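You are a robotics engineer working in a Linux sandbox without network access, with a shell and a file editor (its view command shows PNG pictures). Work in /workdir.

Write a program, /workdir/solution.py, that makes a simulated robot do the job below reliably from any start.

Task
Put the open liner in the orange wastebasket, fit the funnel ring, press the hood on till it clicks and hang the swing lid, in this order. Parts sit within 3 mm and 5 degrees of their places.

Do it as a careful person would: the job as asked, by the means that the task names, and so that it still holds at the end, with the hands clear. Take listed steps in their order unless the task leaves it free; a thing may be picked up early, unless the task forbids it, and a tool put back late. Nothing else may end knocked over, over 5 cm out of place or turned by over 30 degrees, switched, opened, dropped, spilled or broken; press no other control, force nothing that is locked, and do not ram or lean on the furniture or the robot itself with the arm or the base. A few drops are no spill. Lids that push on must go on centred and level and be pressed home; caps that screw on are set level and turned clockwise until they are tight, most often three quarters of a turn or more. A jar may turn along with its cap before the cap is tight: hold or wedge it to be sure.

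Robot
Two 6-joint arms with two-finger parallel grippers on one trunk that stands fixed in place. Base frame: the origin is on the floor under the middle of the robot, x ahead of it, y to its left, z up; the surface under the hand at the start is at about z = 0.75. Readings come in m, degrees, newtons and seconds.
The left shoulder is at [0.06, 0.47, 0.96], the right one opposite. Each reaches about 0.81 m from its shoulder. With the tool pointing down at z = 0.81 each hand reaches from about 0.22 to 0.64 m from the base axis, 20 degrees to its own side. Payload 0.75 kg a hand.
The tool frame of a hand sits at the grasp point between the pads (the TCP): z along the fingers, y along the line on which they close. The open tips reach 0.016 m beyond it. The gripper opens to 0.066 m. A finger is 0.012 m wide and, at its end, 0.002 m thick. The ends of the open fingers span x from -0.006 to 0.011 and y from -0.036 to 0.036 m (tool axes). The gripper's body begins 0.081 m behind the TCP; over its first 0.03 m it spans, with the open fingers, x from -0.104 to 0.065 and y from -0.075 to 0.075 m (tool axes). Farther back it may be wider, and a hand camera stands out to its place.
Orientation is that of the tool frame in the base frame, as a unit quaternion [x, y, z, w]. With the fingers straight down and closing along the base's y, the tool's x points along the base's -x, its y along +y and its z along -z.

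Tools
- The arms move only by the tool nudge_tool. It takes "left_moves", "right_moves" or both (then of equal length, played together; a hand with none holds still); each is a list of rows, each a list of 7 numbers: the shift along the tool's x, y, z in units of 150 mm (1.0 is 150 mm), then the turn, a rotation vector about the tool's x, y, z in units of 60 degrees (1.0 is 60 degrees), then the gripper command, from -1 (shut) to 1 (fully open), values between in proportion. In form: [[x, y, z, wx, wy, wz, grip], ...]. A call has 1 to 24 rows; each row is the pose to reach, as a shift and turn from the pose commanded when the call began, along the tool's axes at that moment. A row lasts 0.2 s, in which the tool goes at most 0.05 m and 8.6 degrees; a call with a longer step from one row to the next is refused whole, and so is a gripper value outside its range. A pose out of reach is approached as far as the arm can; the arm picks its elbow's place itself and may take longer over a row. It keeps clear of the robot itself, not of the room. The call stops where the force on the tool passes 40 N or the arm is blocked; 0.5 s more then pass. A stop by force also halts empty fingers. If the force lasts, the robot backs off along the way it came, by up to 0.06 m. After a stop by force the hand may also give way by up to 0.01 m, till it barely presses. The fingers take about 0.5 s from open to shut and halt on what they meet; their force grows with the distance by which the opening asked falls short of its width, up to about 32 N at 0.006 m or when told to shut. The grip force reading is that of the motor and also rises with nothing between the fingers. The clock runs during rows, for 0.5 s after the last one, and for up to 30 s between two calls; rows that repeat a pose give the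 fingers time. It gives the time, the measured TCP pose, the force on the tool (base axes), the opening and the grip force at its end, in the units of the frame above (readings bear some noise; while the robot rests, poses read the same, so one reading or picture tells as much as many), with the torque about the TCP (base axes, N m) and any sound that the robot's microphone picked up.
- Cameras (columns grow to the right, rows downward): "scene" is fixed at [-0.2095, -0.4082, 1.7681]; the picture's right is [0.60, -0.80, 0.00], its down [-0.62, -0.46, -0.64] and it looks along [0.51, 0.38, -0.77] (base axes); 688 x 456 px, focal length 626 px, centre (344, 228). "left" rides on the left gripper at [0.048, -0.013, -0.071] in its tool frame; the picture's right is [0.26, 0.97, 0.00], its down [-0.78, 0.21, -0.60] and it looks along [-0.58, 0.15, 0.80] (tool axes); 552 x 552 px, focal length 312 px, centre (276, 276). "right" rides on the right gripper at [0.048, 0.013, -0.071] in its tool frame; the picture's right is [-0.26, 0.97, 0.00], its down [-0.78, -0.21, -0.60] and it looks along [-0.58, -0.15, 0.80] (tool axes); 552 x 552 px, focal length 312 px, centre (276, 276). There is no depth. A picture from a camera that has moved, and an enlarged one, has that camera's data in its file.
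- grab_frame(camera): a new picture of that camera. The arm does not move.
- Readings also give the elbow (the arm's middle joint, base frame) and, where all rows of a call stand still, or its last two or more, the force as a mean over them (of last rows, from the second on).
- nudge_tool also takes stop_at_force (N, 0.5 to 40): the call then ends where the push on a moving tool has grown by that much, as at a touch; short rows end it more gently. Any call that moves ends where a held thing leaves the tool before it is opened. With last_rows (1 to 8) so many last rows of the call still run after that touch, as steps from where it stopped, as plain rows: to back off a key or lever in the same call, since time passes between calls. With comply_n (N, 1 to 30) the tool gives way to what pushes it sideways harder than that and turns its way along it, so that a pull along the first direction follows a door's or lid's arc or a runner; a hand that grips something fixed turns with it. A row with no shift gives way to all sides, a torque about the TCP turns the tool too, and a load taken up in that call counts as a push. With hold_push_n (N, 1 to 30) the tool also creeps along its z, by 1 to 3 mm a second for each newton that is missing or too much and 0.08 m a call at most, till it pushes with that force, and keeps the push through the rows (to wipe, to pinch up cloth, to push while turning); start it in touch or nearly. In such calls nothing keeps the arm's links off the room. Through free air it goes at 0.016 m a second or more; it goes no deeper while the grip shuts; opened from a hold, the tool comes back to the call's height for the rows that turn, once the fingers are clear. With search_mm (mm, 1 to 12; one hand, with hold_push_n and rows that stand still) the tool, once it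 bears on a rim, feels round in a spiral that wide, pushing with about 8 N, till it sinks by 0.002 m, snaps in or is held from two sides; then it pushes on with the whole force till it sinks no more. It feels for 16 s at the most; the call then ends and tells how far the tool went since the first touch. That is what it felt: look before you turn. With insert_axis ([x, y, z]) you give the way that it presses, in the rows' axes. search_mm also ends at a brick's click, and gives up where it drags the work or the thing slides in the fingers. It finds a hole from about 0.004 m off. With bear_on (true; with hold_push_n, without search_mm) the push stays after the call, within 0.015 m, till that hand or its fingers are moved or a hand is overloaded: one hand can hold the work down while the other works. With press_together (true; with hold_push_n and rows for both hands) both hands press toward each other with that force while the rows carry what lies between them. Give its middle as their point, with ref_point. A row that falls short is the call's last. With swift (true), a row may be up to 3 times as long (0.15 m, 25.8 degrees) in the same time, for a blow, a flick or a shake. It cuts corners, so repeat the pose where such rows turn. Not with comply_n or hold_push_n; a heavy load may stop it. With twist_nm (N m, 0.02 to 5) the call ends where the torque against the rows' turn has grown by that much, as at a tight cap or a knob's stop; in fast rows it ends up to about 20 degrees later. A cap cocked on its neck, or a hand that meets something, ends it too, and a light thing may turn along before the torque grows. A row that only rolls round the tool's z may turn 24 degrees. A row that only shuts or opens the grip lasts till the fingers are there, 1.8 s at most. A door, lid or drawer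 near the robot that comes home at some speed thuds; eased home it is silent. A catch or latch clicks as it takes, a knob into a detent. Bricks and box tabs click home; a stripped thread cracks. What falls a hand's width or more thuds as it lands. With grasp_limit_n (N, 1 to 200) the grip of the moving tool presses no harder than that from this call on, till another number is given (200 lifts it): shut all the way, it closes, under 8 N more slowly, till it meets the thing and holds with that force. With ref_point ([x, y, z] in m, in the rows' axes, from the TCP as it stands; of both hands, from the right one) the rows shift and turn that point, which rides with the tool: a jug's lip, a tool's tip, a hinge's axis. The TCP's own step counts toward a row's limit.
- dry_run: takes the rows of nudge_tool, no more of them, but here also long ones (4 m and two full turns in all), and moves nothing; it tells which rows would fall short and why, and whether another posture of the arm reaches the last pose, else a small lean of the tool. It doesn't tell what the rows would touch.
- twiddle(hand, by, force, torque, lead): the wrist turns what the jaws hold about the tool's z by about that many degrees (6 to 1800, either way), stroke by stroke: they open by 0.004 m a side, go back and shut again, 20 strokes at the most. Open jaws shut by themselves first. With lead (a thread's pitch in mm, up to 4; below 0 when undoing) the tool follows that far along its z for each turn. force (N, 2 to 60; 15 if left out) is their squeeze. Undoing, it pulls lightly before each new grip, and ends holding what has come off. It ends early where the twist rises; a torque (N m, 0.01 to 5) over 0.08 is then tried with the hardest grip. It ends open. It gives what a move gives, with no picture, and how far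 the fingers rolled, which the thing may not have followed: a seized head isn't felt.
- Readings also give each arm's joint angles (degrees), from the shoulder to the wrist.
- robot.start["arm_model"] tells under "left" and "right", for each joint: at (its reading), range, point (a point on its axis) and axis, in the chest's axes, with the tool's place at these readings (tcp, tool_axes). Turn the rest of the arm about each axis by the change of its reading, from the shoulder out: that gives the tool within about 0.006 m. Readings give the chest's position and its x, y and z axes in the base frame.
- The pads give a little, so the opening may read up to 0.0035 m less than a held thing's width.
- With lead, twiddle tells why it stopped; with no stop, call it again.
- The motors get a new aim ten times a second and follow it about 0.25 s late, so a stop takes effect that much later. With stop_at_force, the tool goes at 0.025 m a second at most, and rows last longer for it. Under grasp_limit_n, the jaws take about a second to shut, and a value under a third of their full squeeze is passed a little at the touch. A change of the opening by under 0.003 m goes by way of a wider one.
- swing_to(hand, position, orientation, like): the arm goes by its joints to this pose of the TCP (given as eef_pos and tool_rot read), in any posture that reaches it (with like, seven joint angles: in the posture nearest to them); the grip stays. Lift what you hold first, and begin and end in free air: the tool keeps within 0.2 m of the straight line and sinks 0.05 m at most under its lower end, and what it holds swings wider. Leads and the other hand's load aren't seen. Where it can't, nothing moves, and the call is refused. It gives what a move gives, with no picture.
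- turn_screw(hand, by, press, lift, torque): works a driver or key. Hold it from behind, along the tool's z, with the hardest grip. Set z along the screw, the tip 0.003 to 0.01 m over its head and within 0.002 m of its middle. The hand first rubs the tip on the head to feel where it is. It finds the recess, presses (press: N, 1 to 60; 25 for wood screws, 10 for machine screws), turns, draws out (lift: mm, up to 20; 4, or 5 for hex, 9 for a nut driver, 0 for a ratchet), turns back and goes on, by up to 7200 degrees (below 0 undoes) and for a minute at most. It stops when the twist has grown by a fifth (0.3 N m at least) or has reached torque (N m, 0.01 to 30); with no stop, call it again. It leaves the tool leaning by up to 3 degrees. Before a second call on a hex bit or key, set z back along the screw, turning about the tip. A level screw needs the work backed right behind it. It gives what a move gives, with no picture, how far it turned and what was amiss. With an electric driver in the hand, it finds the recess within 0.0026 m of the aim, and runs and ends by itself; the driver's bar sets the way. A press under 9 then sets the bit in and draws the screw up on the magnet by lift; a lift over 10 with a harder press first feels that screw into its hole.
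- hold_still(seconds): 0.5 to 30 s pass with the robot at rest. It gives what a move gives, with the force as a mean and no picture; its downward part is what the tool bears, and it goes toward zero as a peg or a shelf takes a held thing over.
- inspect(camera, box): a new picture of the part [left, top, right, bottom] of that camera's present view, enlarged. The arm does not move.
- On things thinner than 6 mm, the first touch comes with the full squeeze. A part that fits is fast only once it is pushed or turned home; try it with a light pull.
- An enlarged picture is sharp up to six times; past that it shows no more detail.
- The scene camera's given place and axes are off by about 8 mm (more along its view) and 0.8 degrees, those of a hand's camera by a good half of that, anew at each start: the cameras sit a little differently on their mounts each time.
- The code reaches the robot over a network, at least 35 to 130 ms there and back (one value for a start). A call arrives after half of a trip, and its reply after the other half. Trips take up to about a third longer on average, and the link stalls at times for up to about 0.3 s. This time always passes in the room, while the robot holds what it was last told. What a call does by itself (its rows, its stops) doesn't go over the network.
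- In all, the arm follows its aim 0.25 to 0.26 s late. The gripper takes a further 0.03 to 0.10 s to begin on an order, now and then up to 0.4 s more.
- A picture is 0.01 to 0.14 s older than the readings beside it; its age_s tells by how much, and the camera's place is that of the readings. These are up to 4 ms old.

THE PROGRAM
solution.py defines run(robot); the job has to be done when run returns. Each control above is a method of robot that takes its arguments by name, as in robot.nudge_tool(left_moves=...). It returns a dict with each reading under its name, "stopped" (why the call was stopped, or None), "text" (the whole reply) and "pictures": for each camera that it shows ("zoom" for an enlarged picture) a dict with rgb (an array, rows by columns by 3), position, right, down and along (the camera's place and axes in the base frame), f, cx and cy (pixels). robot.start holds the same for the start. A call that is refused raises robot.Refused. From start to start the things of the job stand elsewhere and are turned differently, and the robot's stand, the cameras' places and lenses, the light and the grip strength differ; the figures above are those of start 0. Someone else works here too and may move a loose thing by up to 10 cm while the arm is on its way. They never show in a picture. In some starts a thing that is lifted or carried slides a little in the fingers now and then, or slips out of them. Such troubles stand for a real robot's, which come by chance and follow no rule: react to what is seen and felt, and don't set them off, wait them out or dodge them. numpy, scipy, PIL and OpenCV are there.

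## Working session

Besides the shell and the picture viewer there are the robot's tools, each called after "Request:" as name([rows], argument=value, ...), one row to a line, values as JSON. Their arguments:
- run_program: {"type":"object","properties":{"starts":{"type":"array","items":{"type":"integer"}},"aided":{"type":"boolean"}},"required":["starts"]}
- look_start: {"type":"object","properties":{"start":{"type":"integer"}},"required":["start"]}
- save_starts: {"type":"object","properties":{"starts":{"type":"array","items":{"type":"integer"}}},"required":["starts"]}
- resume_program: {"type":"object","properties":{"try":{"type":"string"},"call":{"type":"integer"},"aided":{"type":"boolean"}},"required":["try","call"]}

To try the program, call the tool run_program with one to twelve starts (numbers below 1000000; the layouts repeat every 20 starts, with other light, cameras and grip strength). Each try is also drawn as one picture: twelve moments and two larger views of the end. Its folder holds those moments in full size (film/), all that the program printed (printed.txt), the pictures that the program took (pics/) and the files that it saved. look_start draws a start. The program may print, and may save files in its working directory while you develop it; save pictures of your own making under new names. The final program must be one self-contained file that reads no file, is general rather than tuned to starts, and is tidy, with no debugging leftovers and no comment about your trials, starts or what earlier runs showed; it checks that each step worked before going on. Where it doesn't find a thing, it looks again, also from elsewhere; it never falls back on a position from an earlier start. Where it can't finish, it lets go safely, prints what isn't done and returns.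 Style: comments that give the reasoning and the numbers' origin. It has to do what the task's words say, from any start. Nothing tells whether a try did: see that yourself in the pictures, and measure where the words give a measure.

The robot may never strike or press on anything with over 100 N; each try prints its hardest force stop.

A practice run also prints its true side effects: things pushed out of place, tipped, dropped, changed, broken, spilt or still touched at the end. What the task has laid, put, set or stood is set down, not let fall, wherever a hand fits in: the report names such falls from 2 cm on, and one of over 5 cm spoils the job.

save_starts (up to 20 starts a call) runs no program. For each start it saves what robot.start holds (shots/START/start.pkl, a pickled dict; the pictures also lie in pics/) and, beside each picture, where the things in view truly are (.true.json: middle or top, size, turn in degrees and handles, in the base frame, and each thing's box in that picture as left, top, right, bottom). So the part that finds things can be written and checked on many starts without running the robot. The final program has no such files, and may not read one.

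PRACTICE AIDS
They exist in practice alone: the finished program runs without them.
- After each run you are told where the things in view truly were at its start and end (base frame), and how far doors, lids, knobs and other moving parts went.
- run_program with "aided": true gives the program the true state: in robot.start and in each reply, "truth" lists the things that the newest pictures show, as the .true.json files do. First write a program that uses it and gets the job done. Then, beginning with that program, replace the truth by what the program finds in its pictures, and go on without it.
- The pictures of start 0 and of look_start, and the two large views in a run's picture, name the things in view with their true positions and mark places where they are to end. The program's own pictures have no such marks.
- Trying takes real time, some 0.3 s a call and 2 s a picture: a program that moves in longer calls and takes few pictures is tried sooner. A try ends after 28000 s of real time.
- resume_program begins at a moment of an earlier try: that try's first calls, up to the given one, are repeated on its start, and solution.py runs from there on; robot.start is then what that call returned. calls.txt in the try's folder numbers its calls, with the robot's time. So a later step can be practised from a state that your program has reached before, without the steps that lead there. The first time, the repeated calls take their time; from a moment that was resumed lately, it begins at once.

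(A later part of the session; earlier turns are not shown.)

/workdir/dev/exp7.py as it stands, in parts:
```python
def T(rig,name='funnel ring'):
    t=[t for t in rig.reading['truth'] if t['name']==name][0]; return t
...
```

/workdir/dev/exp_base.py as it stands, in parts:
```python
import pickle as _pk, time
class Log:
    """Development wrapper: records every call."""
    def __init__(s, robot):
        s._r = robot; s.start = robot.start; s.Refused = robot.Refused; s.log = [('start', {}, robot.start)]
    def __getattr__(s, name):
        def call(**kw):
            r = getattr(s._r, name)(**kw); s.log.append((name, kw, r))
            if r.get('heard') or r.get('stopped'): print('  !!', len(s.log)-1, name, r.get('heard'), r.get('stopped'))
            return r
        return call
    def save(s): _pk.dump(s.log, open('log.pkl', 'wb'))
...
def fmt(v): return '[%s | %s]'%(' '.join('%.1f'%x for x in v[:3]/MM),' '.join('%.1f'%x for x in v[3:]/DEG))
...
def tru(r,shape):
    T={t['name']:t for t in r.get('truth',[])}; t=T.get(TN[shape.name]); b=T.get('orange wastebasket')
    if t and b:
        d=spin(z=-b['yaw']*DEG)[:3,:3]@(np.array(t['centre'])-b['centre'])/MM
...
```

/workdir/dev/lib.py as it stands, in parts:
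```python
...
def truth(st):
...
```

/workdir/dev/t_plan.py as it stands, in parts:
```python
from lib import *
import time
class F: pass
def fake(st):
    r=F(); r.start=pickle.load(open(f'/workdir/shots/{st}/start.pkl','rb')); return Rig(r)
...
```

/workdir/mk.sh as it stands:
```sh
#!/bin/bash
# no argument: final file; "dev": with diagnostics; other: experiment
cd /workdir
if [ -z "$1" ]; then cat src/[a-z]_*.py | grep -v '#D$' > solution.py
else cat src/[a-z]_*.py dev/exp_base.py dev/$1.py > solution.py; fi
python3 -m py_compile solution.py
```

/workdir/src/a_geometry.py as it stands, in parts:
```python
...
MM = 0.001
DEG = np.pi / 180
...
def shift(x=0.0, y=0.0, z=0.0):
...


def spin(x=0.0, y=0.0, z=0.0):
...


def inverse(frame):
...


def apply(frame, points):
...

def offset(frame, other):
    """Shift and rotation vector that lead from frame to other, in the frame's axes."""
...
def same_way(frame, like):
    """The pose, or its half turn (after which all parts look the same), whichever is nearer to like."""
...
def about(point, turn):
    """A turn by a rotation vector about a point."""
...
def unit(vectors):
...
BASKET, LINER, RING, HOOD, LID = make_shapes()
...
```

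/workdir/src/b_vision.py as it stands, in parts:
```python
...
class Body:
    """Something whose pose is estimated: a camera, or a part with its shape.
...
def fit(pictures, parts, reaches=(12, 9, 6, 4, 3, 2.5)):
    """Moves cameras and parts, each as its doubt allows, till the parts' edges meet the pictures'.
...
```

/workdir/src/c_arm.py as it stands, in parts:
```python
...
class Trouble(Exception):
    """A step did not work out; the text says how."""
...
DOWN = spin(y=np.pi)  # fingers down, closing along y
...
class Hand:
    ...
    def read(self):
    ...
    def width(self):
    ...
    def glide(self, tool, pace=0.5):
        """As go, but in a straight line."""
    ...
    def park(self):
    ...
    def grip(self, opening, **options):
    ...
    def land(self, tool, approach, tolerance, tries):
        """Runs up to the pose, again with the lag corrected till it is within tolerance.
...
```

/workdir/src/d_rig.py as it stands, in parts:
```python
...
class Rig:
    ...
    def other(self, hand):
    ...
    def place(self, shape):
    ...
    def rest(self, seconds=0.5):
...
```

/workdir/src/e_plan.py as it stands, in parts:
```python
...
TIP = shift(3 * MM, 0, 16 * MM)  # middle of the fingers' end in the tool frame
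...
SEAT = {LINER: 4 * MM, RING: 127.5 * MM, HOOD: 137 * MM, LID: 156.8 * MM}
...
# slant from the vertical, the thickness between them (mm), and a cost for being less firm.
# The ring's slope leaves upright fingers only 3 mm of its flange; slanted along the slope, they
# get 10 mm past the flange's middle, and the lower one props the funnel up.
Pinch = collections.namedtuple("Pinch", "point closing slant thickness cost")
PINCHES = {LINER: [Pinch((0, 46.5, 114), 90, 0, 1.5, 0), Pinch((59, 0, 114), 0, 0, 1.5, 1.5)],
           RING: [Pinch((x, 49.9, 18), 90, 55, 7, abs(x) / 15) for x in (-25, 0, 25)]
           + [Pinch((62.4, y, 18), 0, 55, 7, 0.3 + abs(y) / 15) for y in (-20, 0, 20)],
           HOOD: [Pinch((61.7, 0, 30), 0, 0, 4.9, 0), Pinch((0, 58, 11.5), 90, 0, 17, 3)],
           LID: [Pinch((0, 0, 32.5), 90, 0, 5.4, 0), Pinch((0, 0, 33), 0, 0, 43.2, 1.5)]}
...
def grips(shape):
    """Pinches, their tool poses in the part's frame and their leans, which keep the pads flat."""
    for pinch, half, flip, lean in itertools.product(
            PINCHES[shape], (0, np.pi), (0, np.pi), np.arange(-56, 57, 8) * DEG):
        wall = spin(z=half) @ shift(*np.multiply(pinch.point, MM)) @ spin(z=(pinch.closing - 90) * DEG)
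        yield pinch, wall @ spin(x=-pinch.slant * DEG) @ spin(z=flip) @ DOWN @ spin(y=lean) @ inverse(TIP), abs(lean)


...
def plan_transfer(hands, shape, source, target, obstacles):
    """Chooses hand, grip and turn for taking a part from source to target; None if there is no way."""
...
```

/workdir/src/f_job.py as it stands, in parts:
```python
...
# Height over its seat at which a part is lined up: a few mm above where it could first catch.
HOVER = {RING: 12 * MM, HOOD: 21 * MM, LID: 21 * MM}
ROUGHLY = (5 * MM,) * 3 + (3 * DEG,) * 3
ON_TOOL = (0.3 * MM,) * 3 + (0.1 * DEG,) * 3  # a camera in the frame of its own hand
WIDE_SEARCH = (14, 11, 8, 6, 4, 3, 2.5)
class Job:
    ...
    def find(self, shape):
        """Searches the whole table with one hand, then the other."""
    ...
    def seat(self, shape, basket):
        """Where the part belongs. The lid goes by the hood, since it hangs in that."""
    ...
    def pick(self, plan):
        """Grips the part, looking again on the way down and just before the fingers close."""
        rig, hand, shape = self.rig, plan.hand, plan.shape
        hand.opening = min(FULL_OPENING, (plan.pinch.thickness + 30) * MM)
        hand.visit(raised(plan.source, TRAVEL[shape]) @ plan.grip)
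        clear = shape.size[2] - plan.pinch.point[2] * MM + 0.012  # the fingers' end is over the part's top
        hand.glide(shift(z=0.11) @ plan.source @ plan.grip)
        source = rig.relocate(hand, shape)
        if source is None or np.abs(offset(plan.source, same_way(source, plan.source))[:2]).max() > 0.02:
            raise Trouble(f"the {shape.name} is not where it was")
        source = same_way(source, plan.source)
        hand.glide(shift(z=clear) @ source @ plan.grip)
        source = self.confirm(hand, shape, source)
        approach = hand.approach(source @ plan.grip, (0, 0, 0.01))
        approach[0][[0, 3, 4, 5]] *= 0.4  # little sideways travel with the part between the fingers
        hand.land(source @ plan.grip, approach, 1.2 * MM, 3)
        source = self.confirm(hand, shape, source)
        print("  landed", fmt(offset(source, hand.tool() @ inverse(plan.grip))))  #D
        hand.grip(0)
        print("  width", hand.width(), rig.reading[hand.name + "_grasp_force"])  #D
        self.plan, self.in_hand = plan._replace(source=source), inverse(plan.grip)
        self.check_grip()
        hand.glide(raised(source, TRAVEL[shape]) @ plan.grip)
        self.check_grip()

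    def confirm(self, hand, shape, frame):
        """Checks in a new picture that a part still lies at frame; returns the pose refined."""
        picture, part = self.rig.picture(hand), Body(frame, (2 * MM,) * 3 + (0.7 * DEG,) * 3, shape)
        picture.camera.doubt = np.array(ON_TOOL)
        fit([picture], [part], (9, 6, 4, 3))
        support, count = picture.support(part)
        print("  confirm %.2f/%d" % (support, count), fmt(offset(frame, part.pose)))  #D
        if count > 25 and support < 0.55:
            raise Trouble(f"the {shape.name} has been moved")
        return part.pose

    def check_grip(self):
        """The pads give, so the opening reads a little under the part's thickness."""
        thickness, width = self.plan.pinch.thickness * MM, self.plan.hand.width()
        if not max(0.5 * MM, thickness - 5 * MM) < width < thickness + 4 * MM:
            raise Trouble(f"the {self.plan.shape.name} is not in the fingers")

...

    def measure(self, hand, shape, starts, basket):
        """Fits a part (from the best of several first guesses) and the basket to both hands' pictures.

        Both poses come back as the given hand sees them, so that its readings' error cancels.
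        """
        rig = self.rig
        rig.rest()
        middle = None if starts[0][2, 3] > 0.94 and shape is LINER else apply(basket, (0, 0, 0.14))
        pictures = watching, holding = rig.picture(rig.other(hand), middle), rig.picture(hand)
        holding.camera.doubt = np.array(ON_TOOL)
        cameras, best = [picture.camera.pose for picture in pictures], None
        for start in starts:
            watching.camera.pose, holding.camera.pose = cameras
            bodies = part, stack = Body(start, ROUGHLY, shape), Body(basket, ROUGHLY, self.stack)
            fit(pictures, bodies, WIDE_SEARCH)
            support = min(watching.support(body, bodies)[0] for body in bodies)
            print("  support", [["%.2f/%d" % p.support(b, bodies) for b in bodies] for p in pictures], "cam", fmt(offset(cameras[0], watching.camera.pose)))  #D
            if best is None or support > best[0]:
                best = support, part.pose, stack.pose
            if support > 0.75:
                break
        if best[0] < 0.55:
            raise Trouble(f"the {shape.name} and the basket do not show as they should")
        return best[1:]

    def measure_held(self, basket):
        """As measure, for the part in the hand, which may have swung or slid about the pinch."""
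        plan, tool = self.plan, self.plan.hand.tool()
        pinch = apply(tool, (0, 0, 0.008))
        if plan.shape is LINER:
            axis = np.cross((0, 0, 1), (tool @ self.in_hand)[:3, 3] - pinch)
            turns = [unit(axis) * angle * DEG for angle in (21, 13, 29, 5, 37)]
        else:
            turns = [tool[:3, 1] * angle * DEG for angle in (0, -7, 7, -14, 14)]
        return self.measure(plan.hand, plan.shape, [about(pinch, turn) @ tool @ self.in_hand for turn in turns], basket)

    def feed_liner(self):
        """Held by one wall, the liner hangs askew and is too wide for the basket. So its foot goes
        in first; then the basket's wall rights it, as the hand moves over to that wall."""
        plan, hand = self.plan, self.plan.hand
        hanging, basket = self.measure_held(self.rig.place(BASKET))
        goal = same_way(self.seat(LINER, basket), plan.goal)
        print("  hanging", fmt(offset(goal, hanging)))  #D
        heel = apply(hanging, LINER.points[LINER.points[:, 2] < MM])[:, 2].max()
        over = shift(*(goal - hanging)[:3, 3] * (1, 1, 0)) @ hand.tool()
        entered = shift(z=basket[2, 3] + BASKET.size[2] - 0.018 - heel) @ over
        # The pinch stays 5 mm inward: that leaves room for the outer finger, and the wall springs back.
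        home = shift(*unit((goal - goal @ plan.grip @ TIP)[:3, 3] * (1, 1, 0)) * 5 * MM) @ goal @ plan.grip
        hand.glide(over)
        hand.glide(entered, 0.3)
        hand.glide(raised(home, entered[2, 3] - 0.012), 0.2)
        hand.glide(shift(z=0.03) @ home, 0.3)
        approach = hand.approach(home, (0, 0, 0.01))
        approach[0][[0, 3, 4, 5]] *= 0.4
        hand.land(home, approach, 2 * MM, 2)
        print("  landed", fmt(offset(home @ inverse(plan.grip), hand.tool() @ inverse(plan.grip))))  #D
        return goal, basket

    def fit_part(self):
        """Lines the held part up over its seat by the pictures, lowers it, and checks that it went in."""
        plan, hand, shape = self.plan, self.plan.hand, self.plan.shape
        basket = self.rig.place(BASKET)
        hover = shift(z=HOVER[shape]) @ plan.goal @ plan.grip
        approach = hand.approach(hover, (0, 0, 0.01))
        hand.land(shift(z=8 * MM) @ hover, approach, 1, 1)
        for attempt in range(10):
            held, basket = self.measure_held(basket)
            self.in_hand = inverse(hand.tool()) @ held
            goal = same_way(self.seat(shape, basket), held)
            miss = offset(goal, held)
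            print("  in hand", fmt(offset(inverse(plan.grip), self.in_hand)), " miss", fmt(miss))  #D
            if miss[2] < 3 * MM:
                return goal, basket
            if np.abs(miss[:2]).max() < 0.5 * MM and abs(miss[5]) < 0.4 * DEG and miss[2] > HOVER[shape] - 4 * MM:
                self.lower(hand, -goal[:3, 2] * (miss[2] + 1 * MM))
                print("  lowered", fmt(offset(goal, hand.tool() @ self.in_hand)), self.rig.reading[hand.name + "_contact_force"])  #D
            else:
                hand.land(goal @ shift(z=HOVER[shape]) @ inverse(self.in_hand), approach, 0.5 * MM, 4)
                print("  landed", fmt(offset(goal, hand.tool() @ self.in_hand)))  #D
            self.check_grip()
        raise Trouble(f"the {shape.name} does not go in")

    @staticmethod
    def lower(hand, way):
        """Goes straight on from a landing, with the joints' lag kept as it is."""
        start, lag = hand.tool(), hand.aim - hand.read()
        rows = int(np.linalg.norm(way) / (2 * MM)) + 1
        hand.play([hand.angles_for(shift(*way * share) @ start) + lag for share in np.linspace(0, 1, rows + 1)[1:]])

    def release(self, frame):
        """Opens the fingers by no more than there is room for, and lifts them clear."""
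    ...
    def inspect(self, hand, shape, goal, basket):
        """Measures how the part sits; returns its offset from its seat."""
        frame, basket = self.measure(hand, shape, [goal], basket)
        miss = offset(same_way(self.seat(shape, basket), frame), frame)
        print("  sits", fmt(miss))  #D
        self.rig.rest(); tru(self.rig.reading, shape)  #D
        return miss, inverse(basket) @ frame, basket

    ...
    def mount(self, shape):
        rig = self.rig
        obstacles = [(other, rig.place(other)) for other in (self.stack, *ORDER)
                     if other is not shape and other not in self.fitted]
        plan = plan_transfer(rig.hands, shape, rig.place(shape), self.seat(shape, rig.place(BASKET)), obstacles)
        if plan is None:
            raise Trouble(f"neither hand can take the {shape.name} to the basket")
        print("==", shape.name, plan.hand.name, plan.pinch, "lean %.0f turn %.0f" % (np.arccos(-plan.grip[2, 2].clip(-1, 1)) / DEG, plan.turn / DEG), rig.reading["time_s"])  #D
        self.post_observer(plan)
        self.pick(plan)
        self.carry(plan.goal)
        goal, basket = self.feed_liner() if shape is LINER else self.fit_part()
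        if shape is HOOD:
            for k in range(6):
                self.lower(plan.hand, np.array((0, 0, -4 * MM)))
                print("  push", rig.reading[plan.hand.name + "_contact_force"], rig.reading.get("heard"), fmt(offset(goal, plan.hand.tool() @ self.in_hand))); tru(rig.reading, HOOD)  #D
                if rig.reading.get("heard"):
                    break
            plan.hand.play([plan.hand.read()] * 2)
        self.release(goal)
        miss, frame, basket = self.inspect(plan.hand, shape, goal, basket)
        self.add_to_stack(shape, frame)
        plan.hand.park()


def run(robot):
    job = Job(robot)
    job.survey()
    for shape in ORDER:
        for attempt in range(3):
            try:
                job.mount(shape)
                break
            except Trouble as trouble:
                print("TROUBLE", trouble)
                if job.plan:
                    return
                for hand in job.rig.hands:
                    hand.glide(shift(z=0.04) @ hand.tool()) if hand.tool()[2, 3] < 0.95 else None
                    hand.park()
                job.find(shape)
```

```bash
cd /workdir; python3 - <<'E'
p='src/e_plan.py'; s=open(p).read()
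s=s.replace('''# The ring's slope leaves upright fingers only 3 mm of its flange; slanted along the slope, they
# get 10 mm past the flange's middle, and the lower one props the funnel up.
''','''# The ring's slope leaves upright fingers only 3 mm of its flange. Slanted by 16 degrees, square
# to the diagonal of the flange's section, they get 5 mm and do not twist it.
''')
s=s.replace('''           RING: [Pinch((x, 49.9, 18), 90, 55, 7, abs(x) / 15) for x in (-25, 0, 25)]
           + [Pinch((62.4, y, 18), 0, 55, 7, 0.3 + abs(y) / 15) for y in (-20, 0, 20)],''',
'''           RING: [Pinch((0, 56.6, 18.5), 90, 16, 9.1, 0), Pinch((69.1, 0, 18.5), 0, 16, 9.1, 2)],''')
s=s.replace('''        yield pinch, wall @ spin(x=-pinch.slant * DEG) @ spin(z=flip) @ DOWN @ spin(y=lean) @ inverse(TIP), abs(lean)''',
'''        # It is the lower corner of the leaning fingers' end, 8.5 mm wide, that gets to the pinch's depth.
        tip = wall @ spin(x=-pinch.slant * DEG) @ shift(z=4.25 * MM * abs(np.sin(lean)) * (shape is RING))
        yield pinch, tip @ spin(z=flip) @ DOWN @ spin(y=lean) @ inverse(TIP), abs(lean)''')
open(p,'w').write(s)
E
cat > dev/t_ring.py <<'E'
from t_plan import *
for st in range(20):
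    rig=fake(st); T=truth(st); sh=RING
    obst=[(o,T[o]) for o in (BASKET,HOOD,LID)]
    p=plan_transfer(rig.hands,sh,T[sh],T[BASKET]@shift(z=SEAT[sh]),obst)
    if p is None: print(st,'NONE'); continue
    print(st,p.hand.name[0],PINCHES[sh].index(p.pinch),'c%.1f t%4.0f'%(p.cost,p.turn/DEG),'lean %.0f'%(np.arcsin(abs(p.grip[2,0])/np.cos(16*DEG))/DEG))
E
cd dev; python3 t_ring.py | paste - - - -; cat dev.py; cat ../runs/012_start16/printed.txt | grep -v seen | head -40
```

```text
0 r 0 c0.8 t  26 lean 16	1 r 1 c12.9 t -55 lean 16	2 r 0 c0.8 t  29 lean 16	3 r 1 c2.1 t -19 lean 0
4 r 1 c4.1 t   0 lean 8	5 r 0 c0.1 t  12 lean 0	6 r 0 c3.9 t  14 lean 24	7 r 0 c0.3 t -46 lean 0
8 r 1 c2.3 t  46 lean 0	9 r 0 c0.5 t  77 lean 0	10 r 0 c1.1 t -11 lean 0	11 r 1 c2.8 t  99 lean 8
12 r 1 c2.2 t -13 lean 8	13 r 1 c2.3 t -26 lean 8	14 r 0 c2.0 t 123 lean 0	15 r 0 c1.4 t -12 lean 16
16 r 1 c2.6 t  70 lean 8	17 r 1 c4.1 t -54 lean 8	18 r 0 c0.8 t  98 lean 8	19 r 0 c0.6 t -65 lean 8
main = _run
== liner left Pinch(point=(0, 46.5, 114), closing=90, thickness=1.5, cost=0) lean 8 turn -36 42.8
  confirm 1.00/64 [0.3 0.7 0.4 | -0.0 -0.6 0.1]
  confirm 0.96/45 [0.5 0.1 -0.3 | -0.1 -0.1 -0.0]
  landed [-2.3 -0.4 1.9 | -0.3 0.5 0.0]
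  width 0.0015 31.4
  support [['0.61/262', '0.92/225'], ['0.85/89', '0.00/0']] cam [3.8 2.4 -0.8 | -0.8 0.9 -1.6]
  support [['0.82/157', '0.92/224'], ['0.89/90', '0.00/0']] cam [3.6 2.6 -2.1 | -1.1 0.8 -2.0]
  hanging [-2.9 36.1 196.9 | 19.3 -1.2 2.1]
  landed [-0.3 -1.9 2.6 | -0.2 0.3 0.2]
  support [['0.96/139', '0.67/232'], ['0.57/132', '0.97/144']] cam [-0.3 -1.3 1.9 | -1.0 0.7 -0.5]
  sits [2.1 0.1 2.0 | -0.5 0.5 -0.8]
   TRUE liner [  2.5   1.7 -13. ] yaw  tilt  0 0.886 basket [0.32, 0.033, 0.825] 56.0
== funnel ring right Pinch(point=(67.5, 0, 17), closing=0, thickness=11, cost=0.0) lean 0 turn 72 97.8
  confirm 0.99/218 [-0.2 -0.1 0.7 | -0.1 0.1 0.0]
  confirm 0.99/182 [0.1 -0.2 -0.0 | -0.2 0.2 -0.0]
  landed [0.1 0.2 -1.0 | 0.2 -0.3 -0.2]
  width 0.0132 32.5
  support [['0.30/427', '0.66/281'], ['0.76/117', '0.47/36']] cam [4.1 -5.5 0.6 | -0.4 -0.9 0.5]
  support [['0.16/397', '0.64/303'], ['0.47/118', '0.92/13']] cam [6.6 -3.8 2.1 | -0.3 -1.0 0.1]
  support [['0.19/427', '0.47/320'], ['0.68/114', '0.79/112']] cam [2.1 -3.3 2.5 | 0.1 -0.8 0.8]
  support [['0.15/411', '0.48/317'], ['0.46/112', '0.67/93']] cam [2.4 1.9 4.5 | -0.3 -0.2 -0.3]
  support [['0.18/420', '0.50/325'], ['0.25/103', '0.93/106']] cam [0.7 2.6 6.2 | 0.5 -0.3 0.6]
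TROUBLE the funnel ring and the basket do not show as they should
cpu 24
```

```bash
cd /workdir; python3 - <<'E'
p='src/f_job.py'; s=open(p).read()
# robust confirm
a=s.index('    def confirm(self'); b=s.index('    def check_grip')
s=s[:a]+'''    def confirm(self, hand, shape, frame):
        """Checks in a new picture that a part still lies near frame; returns the pose refined."""
        picture = self.rig.picture(hand)
        picture.camera.doubt = np.array(ON_TOOL)
        for doubt, reaches in ((CLOSELY, WIDE_SEARCH[3:]), (ROUGHLY, WIDE_SEARCH)):
            part = Body(frame, doubt, shape)
            fit([picture], [part], reaches)
            support, count = picture.support(part)
            print("  confirm %.2f/%d" % (support, count), fmt(offset(frame, part.pose)))  #D
            if support > 0.7 or count < 25:
                return part.pose
        raise Trouble(f"the {shape.name} has been moved")

'''+s[b:]
s=s.replace('ROUGHLY = (5 * MM,)','CLOSELY = (2 * MM,) * 3 + (0.7 * DEG,) * 3\nROUGHLY = (5 * MM,)')
a=s.index('    def measure(self'); b=s.index('    def feed_liner')
s=s[:a]+'''    def measure(self, hand, shape, starts, basket):
        """Fits a part (from the best of several first guesses) and the basket to both hands' pictures.

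        Both poses come back as the given hand sees them, so that its readings' error cancels.
        """
        rig = self.rig
        rig.rest()
        middle = None if starts[0][2, 3] > 0.94 and shape is LINER else apply(basket, (0, 0, 0.14))
        pictures = watching, holding = rig.picture(rig.other(hand), middle), rig.picture(hand)
        holding.camera.doubt = np.array(ON_TOOL)
        cameras, fits = [picture.camera.pose for picture in pictures], []
        for start in starts:
            watching.camera.pose, holding.camera.pose = cameras
            bodies = part, stack = Body(start, ROUGHLY, shape), Body(basket, ROUGHLY, self.stack)
            fit(pictures, bodies, WIDE_SEARCH)
            shares, counts = np.array([[picture.support(body, bodies) for picture in pictures] for body in bodies]).T
            support = ((shares * counts).sum(0) / np.maximum(counts.sum(0), 1)).min()
            print("  support", [["%.2f/%d" % p.support(b, bodies) for b in bodies] for p in pictures], "cam", fmt(offset(cameras[0], watching.camera.pose)))  #D
            fits.append((support, part.pose, stack.pose))
            if support > 0.75:
                break
        support, *poses = max(fits, key=lambda entry: entry[0])
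        if support < 0.55:
            raise Trouble(f"the {shape.name} and the basket do not show as they should")
        return poses

    def measure_held(self, basket):
        """As measure, for the part in the hand, which may have swung or slid about the pinch."""
        plan, tool = self.plan, self.plan.hand.tool()
        pinch, frame = apply(tool @ TIP, (0, 0, -5 * MM)), tool @ self.in_hand
        # Held off its middle, a part droops about the pinch. Held at its middle, it can only swing.
        lever = (frame[:3, 3] - pinch) * (1, 1, 0)
        axis = unit(np.cross((0, 0, 1), lever)) if np.linalg.norm(lever) > 0.02 else tool[:3, 1]
        droops = (21, 13, 29, 5, 37) if plan.shape is LINER else (0, 5, 10, -5)
        starts = [about(pinch, axis * droop * DEG) @ frame for droop in droops]
        starts += [shift(z=-5 * MM) @ start for start in starts[:3]]
        starts += [about(pinch, tool[:3, 1] * swing * DEG) @ starts[0] for swing in (-8, 8, -16, 16)]
        return self.measure(plan.hand, plan.shape, starts, basket)

'''+s[b:]
a=s.index('    def fit_part(self'); b=s.index('    @staticmethod')
s=s[:a]+'''    def fit_part(self):
        """Lines the held part up over its seat by the pictures, lowers it, and checks that it went in."""
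        plan, hand, shape = self.plan, self.plan.hand, self.plan.shape
        basket, tilt = self.rig.place(BASKET), np.eye(4)
        if shape is RING:
            # The outer finger ends 6 mm under the flange and would stand on the rim. So the ring
            # is set on its far edge, and its near edge has those 6 mm to go when the fingers open.
            near = (plan.grip @ TIP)[:3, 3] * (1, 1, 0)
            far = -unit(near) * RING.size + (0, 0, 22.5 * MM)
            tilt = about(far, np.cross(unit(near), (0, 0, 1)) * 3 * MM / np.linalg.norm(far[:2]))
        hover = shift(z=HOVER[shape]) @ plan.goal @ plan.grip
        approach = hand.approach(hover, (0, 0, 0.01))
        hand.land(shift(z=10 * MM) @ hover, approach, 1, 1)
        for attempt in range(10):
            held, basket = self.measure_held(basket)
            self.in_hand = inverse(hand.tool()) @ held
            goal = same_way(self.seat(shape, basket), held)
            miss = offset(goal @ tilt, held)
            print("  in hand", fmt(offset(inverse(plan.grip), self.in_hand)), " miss", fmt(miss), hand.width()); tru(self.rig.reading, shape)  #D
            if miss[2] < ENTERED[shape]:
                return goal, basket
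            if (np.abs(miss[:2]).max() < 0.6 * MM and np.abs(miss[3:] * (0.4, 0.4, 1)).max() < 0.4 * DEG
                    and miss[2] > HOVER[shape] - 4 * MM):
                self.lower(hand, -goal[:3, 2] * miss[2])
                print("  lowered", fmt(offset(goal @ tilt, hand.tool() @ self.in_hand)), self.rig.reading[hand.name + "_contact_force"])  #D
            else:
                hand.land(goal @ shift(z=HOVER[shape]) @ tilt @ inverse(self.in_hand), approach, 0.5 * MM, 4)
                print("  landed", fmt(offset(goal @ tilt, hand.tool() @ self.in_hand)))  #D
            self.check_grip()
        raise Trouble(f"the {shape.name} does not go in")

'''+s[b:]
s=s.replace('HOVER = {RING: 12 * MM, HOOD: 21 * MM, LID: 21 * MM}','HOVER = {RING: 12 * MM, HOOD: 21 * MM, LID: 21 * MM}\nENTERED = {RING: 3 * MM, HOOD: 8 * MM, LID: 3 * MM}')
s=s.replace('''        clear = shape.size[2] - plan.pinch.point[2] * MM + 0.012  # the fingers' end is over the part's top
''','''        clear = shape.size[2] - plan.pinch.point[2] * MM + 0.012  # the fingers' end is over the part's top
''')
s=s.replace('for k in range(6):\n                self.lower(plan.hand, np.array((0, 0, -4 * MM)))','for k in range(8):\n                self.lower(plan.hand, np.array((0, 0, -4 * MM)))')
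s=s.replace('''        miss = offset(same_way(self.seat(shape, basket), frame), frame)
        print("  sits"''','''        frame = same_way(frame, basket)
        miss = offset(self.seat(shape, basket), frame)
        print("  sits"''')
s=s.replace('''                for hand in job.rig.hands:
                    hand.glide(shift(z=0.04) @ hand.tool()) if hand.tool()[2, 3] < 0.95 else None
                    hand.park()
                job.find(shape)''','''                for hand in job.rig.hands:
                    hand.glide(shift(z=0.04) @ hand.tool()) if hand.tool()[2, 3] < 0.95 else None
                    hand.park()
                job.find(shape)
                job.find(job.stack)''')
open(p,'w').write(s)
p='dev/exp_base.py'; s=open(p).read()
s=s.replace("class Log:","_print=print\ndef print(*a):\n    t=' '.join(map(str,a)); open('diag.txt','a').write(t+'\\n')\n    if not t.startswith(' ') and not t.startswith('=='): _print(t)\nclass Log:")
open(p,'w').write(s)
E
./mk.sh dev
```

```text
(no output)
```

Request:
run_program(starts=[0,2,5,7,8,9,11,16], aided=true)

```text
start 0: the program ran to its end; ended at 289 s after 155 calls; force stops 0; side effects: bin ring is still touched; bin ring does not stay where it was left; picture: runs/014_start0/film.png
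truly, at the start (base frame, m): open liner middle [0.32, 0.205, 0.808]; desk bin top [0.395, 0.02, 0.754], turned -90.0 degrees; funnel ring middle [0.328, -0.165, 0.762], turned 64.0 degrees; swing lid middle [0.278, 0.473, 0.772], turned -10.0 degrees; basket hood middle [0.351, -0.373, 0.778], turned -87.0 degrees; orange wastebasket middle [0.395, 0.02, 0.825], turned -90.0 degrees; paper cup middle [0.62, 0.12, 0.806], turned -90.0 degrees; spare bin bag middle [0.562, 0.276, 0.757]
truly, at the end (base frame, m): open liner middle [0.392, 0.017, 0.812]; funnel ring middle [0.394, 0.02, 0.907], turned 90.0 degrees; swing lid middle [0.278, 0.473, 0.772], turned -10.0 degrees; basket hood middle [0.351, -0.373, 0.778], turned -87.0 degrees; orange wastebasket middle [0.395, 0.02, 0.825], turned -90.0 degrees; paper cup middle [0.62, 0.12, 0.806], turned -90.0 degrees; cleaning cloth middle [0.7, -0.082, 0.753], its own corners [[0.562, 0.038, 0.753], [0.58, -0.218, 0.753], [0.837, -0.202, 0.754], [0.821, 0.056, 0.755]], 100% lying open; sponge middle [0.6, -0.34, 0.766]; spare bin bag middle [0.562, 0.276, 0.757]; empty can middle [0.71, 0.21, 0.807], turned -90.0 degrees
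truly, parts that move: spray bottle trigger turns from 0 (shut) to 20 (open) degrees: -0 at the start, -0 to -0 on the way, -0 at the end
TROUBLE the funnel ring has been moved
TROUBLE the funnel ring does not go in
cpu 36

start 2: the program crashed; ended at 283 s after 147 calls; force stops 0; side effects: none; picture: runs/014_start2/film.png
truly, at the start (base frame, m): open liner middle [0.37, 0.155, 0.808]; funnel ring middle [0.405, -0.25, 0.762], turned -119.0 degrees; swing lid middle [0.414, 0.287, 0.772], turned -8.0 degrees; basket hood middle [0.413, -0.466, 0.778], turned 66.0 degrees; orange wastebasket middle [0.445, -0.03, 0.825], turned -90.0 degrees; paper cup middle [0.67, 0.07, 0.806], turned -90.0 degrees; spare bin bag middle [0.612, 0.226, 0.757]; sponge middle [0.65, -0.39, 0.766]
truly, at the end (base frame, m): open liner middle [0.43, -0.024, 0.812]; funnel ring middle [0.405, -0.25, 0.762], turned -119.0 degrees; swing lid middle [0.414, 0.287, 0.772], turned -8.0 degrees; basket hood middle [0.413, -0.466, 0.778], turned 66.0 degrees; basket leaflet middle [0.524, 0.526, 0.857], turned -88.0 degrees
truly, parts that move: spray bottle trigger turns from 0 (shut) to 20 (open) degrees: -0 at the start, -0 to -0 on the way, -0 at the end
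TROUBLE the liner is not where it was
TROUBLE there is no place from which to watch the basket
TROUBLE the basket is not where it was
TROUBLE the basket is not where it was
TROUBLE the basket is not where it was
TROUBLE the basket is not where it was
TROUBLE the basket is not where it was
cpu 57
Traceback (most recent call last):
  File "solution.py", line 1250, in run
    try: main(robot)
         ~~~~^^^^^^^
  File "solution.py", line 1217, in run
    job.mount(shape)
    ~~~~~~~~~^^^^^^^
  File "solution.py", line 1190, in mount
    plan = plan_transfer(rig.hands, shape, rig.place(shape), self.seat(shape, rig.place(BASKET)), obstacles)
                                                             ~~~~~~~~~^^^^^^^^^^^^^^^^^^^^^^^^^^
  File "solution.py", line 985, in seat
    base = self.fitted[HOOD] @ shift(z=-SEAT[HOOD]) if shape is LID else np.eye(4)
           ~~~~~~~~~~~^^^^^^
KeyError: <<run_path>.Shape object at 0x7fd34539a2c0>

start 5: the program ran to its end; ended at 320 s after 157 calls; force stops 0; side effects: bin hood is still touched; bin hood does not stay where it was left; picture: runs/014_start5/film.png
truly, at the start (base frame, m): open liner middle [0.42, 0.105, 0.808]; funnel ring middle [0.53, -0.297, 0.762], turned -60.0 degrees; swing lid middle [0.404, 0.283, 0.772], turned -82.0 degrees; basket hood middle [0.441, -0.502, 0.778], turned 81.0 degrees; orange wastebasket middle [0.463, -0.069, 0.825], turned 132.0 degrees; spare bin bag middle [0.662, 0.176, 0.757]; paper cup middle [0.72, 0.02, 0.806], turned -90.0 degrees
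truly, at the end (base frame, m): open liner middle [0.42, 0.105, 0.808]; funnel ring middle [0.53, -0.297, 0.762], turned -60.0 degrees; swing lid middle [0.404, 0.283, 0.772], turned -82.0 degrees; basket hood middle [0.464, -0.074, 0.958], turned 137.0 degrees; orange wastebasket middle [0.463, -0.069, 0.825], turned 132.0 degrees; paper cup middle [0.72, 0.02, 0.806], turned -90.0 degrees; cleaning cloth middle [0.8, -0.182, 0.753], its own corners [[0.662, -0.062, 0.753], [0.679, -0.318, 0.753], [0.937, -0.302, 0.754], [0.921, -0.045, 0.755]], 100% lying open; spare bin bag middle [0.662, 0.176, 0.757]; empty can middle [0.81, 0.11, 0.807], turned -90.0 degrees; lid middle [0.91, 0.03, 0.96], turned -90.0 degrees; sponge middle [0.7, -0.44, 0.766]; water bottle middle [0.91, 0.03, 0.856], turned -90.0 degrees
truly, parts that move: spray bottle trigger turns from 0 (shut) to 20 (open) degrees: -0 at the start, -0 to -0 on the way, -0 at the end
TROUBLE the liner is not where it was
TROUBLE the liner is not where it was
TROUBLE the liner is not where it was
TROUBLE there is no place from which to watch the basket
TROUBLE there is no place from which to watch the basket
TROUBLE there is no place from which to watch the basket
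TROUBLE the hood and the basket do not show as they should
cpu 64

start 7: the program ran to its end; ended at 81 s after 35 calls; force stops 0; side effects: bin liner is still touched; picture: runs/014_start7/film.png
truly, at the start (base frame, m): open liner middle [0.42, 0.055, 0.808]; desk bin top [0.389, -0.097, 0.754], turned -88.0 degrees; funnel ring middle [0.519, -0.335, 0.762], turned 138.0 degrees; swing lid middle [0.371, 0.269, 0.772], turned -91.0 degrees; basket hood middle [0.489, -0.608, 0.778], turned 20.0 degrees; orange wastebasket middle [0.389, -0.097, 0.825], turned -88.0 degrees; spare bin bag middle [0.662, 0.126, 0.757]; sponge middle [0.7, -0.49, 0.766]; paper cup middle [0.72, -0.03, 0.806], turned -90.0 degrees; basket leaflet middle [0.558, 0.413, 0.857], turned -79.0 degrees
truly, at the end (base frame, m): open liner middle [0.367, -0.096, 1.002]; funnel ring middle [0.519, -0.335, 0.762], turned 138.0 degrees; swing lid middle [0.371, 0.269, 0.772], turned -91.0 degrees; basket hood middle [0.489, -0.608, 0.778], turned 20.0 degrees; orange wastebasket middle [0.389, -0.097, 0.825], turned -88.0 degrees
TROUBLE a pose is out of the left hand's reach
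cpu 22

start 8: the program ran to its end; ended at 80 s after 36 calls; force stops 0; side effects: bin liner is still touched; picture: runs/014_start8/film.png
truly, at the start (base frame, m): open liner middle [0.32, 0.205, 0.808]; funnel ring middle [0.436, -0.169, 0.762], turned 22.0 degrees; swing lid middle [0.299, 0.33, 0.772], turned -179.0 degrees; basket hood middle [0.38, -0.37, 0.778], turned 31.0 degrees; orange wastebasket middle [0.416, 0.029, 0.825], turned -112.0 degrees; sponge middle [0.6, -0.34, 0.766]; paper cup middle [0.62, 0.12, 0.806], turned -90.0 degrees
truly, at the end (base frame, m): open liner middle [0.417, 0.053, 1.002]; funnel ring middle [0.436, -0.169, 0.762], turned 22.0 degrees; swing lid middle [0.299, 0.33, 0.772], turned -179.0 degrees; basket hood middle [0.38, -0.37, 0.778], turned 31.0 degrees; orange wastebasket middle [0.416, 0.029, 0.825], turned -112.0 degrees; paper cup middle [0.62, 0.12, 0.806], turned -90.0 degrees; spare bin bag middle [0.562, 0.276, 0.757]; lid middle [0.81, 0.13, 0.96], turned -90.0 degrees; empty can middle [0.71, 0.21, 0.807], turned -90.0 degrees; sponge middle [0.6, -0.34, 0.766]
TROUBLE a pose is out of the left hand's reach
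cpu 21

start 9: the program ran to its end; ended at 146 s after 68 calls; force stops 0; side effects: none; picture: runs/014_start9/film.png
truly, at the start (base frame, m): open liner middle [0.37, 0.205, 0.808]; desk bin top [0.419, 0.024, 0.754], turned -14.0 degrees; funnel ring middle [0.42, -0.158, 0.762], turned 89.0 degrees; swing lid middle [0.352, 0.397, 0.772], turned 107.0 degrees; basket hood middle [0.442, -0.411, 0.778], turned 9.0 degrees; orange wastebasket middle [0.419, 0.024, 0.825], turned -14.0 degrees; paper cup middle [0.67, 0.12, 0.806], turned -90.0 degrees; spare bin bag middle [0.612, 0.276, 0.757]
truly, at the end (base frame, m): open liner middle [0.421, 0.027, 0.812]; funnel ring middle [0.435, -0.162, 0.762], turned 88.0 degrees; swing lid middle [0.352, 0.397, 0.772], turned 107.0 degrees; basket hood middle [0.442, -0.411, 0.778], turned 9.0 degrees; orange wastebasket middle [0.419, 0.024, 0.825], turned -14.0 degrees; sponge middle [0.65, -0.34, 0.766]; cleaning cloth middle [0.75, -0.082, 0.753], its own corners [[0.612, 0.038, 0.753], [0.629, -0.218, 0.753], [0.887, -0.202, 0.754], [0.871, 0.055, 0.755]], 100% lying open; spare bin bag middle [0.612, 0.276, 0.757]; paper cup middle [0.67, 0.12, 0.806], turned -90.0 degrees
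TROUBLE the right arm was stopped: stopped in row 9 (right hand): the held thing left the tool; the commanded pose is now the measured one
cpu 24

start 11: the program crashed; ended at 306 s after 164 calls; force stops 0; side effects: none; picture: runs/014_start11/film.png
truly, at the start (base frame, m): open liner middle [0.42, 0.205, 0.808]; desk bin top [0.397, 0.046, 0.754], turned 104.0 degrees; funnel ring middle [0.473, -0.162, 0.762], turned 5.0 degrees; swing lid middle [0.373, 0.481, 0.772], turned -87.0 degrees; basket hood middle [0.427, -0.326, 0.778], turned -89.0 degrees; orange wastebasket middle [0.397, 0.046, 0.825], turned 104.0 degrees; spare bin bag middle [0.662, 0.276, 0.757]; paper cup middle [0.72, 0.12, 0.806], turned -90.0 degrees; basket leaflet middle [0.541, 0.566, 0.857], turned -92.0 degrees
truly, at the end (base frame, m): open liner middle [0.395, 0.043, 0.813]; funnel ring middle [0.398, 0.046, 0.89], turned 102.0 degrees; swing lid middle [0.373, 0.481, 0.772], turned -87.0 degrees; basket hood middle [0.427, -0.326, 0.778], turned -89.0 degrees; basket leaflet middle [0.541, 0.566, 0.857], turned -92.0 degrees
TROUBLE the funnel ring and the basket do not show as they should
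cpu 37
Traceback (most recent call last):
  File "solution.py", line 1217, in run
    job.mount(shape)
    ~~~~~~~~~^^^^^^^
  File "solution.py", line 1206, in mount
    miss, frame, basket = self.inspect(plan.hand, shape, goal, basket)
                          ~~~~~~~~~~~~^^^^^^^^^^^^^^^^^^^^^^^^^^^^^^^^
  File "solution.py", line 1173, in inspect
    frame, basket = self.measure(hand, shape, [goal], basket)
                    ~~~~~~~~~~~~^^^^^^^^^^^^^^^^^^^^^^^^^^^^^
  File "solution.py", line 1086, in measure
    raise Trouble(f"the {shape.name} and the basket do not show as they should")
<run_path>.Trouble: the funnel ring and the basket do not show as they should

During handling of the above exception, another exception occurred:

Traceback (most recent call last):
  File "solution.py", line 1250, in run
    try: main(robot)
         ~~~~^^^^^^^
  File "solution.py", line 1226, in run
    job.find(shape)
    ~~~~~~~~^^^^^^^
  File "solution.py", line 981, in find
    raise Trouble(f"the {shape.name} is not to be seen")
<run_path>.Trouble: the funnel ring is not to be seen

start 16: the program ran to its end; ended at 233 s after 134 calls; force stops 0; side effects: bin ring is still touched; picture: runs/014_start16/film.png
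truly, at the start (base frame, m): open liner middle [0.32, 0.205, 0.808]; desk bin top [0.32, 0.033, 0.754], turned 56.0 degrees; funnel ring middle [0.381, -0.215, 0.762], turned 166.0 degrees; swing lid middle [0.296, 0.324, 0.772], turned 1.0 degrees; basket hood middle [0.364, -0.389, 0.778], turned 6.0 degrees; orange wastebasket middle [0.32, 0.033, 0.825], turned 56.0 degrees; paper cup middle [0.62, 0.12, 0.806], turned -90.0 degrees
truly, at the end (base frame, m): open liner middle [0.318, 0.037, 0.812]; funnel ring middle [0.32, 0.029, 0.901], turned -125.0 degrees; swing lid middle [0.296, 0.324, 0.772], turned 1.0 degrees; basket hood middle [0.364, -0.389, 0.778], turned 6.0 degrees; orange wastebasket middle [0.321, 0.033, 0.825], turned 57.0 degrees; paper cup middle [0.62, 0.12, 0.806], turned -90.0 degrees; spare bin bag middle [0.562, 0.276, 0.757]
TROUBLE the funnel ring does not go in
cpu 28
```

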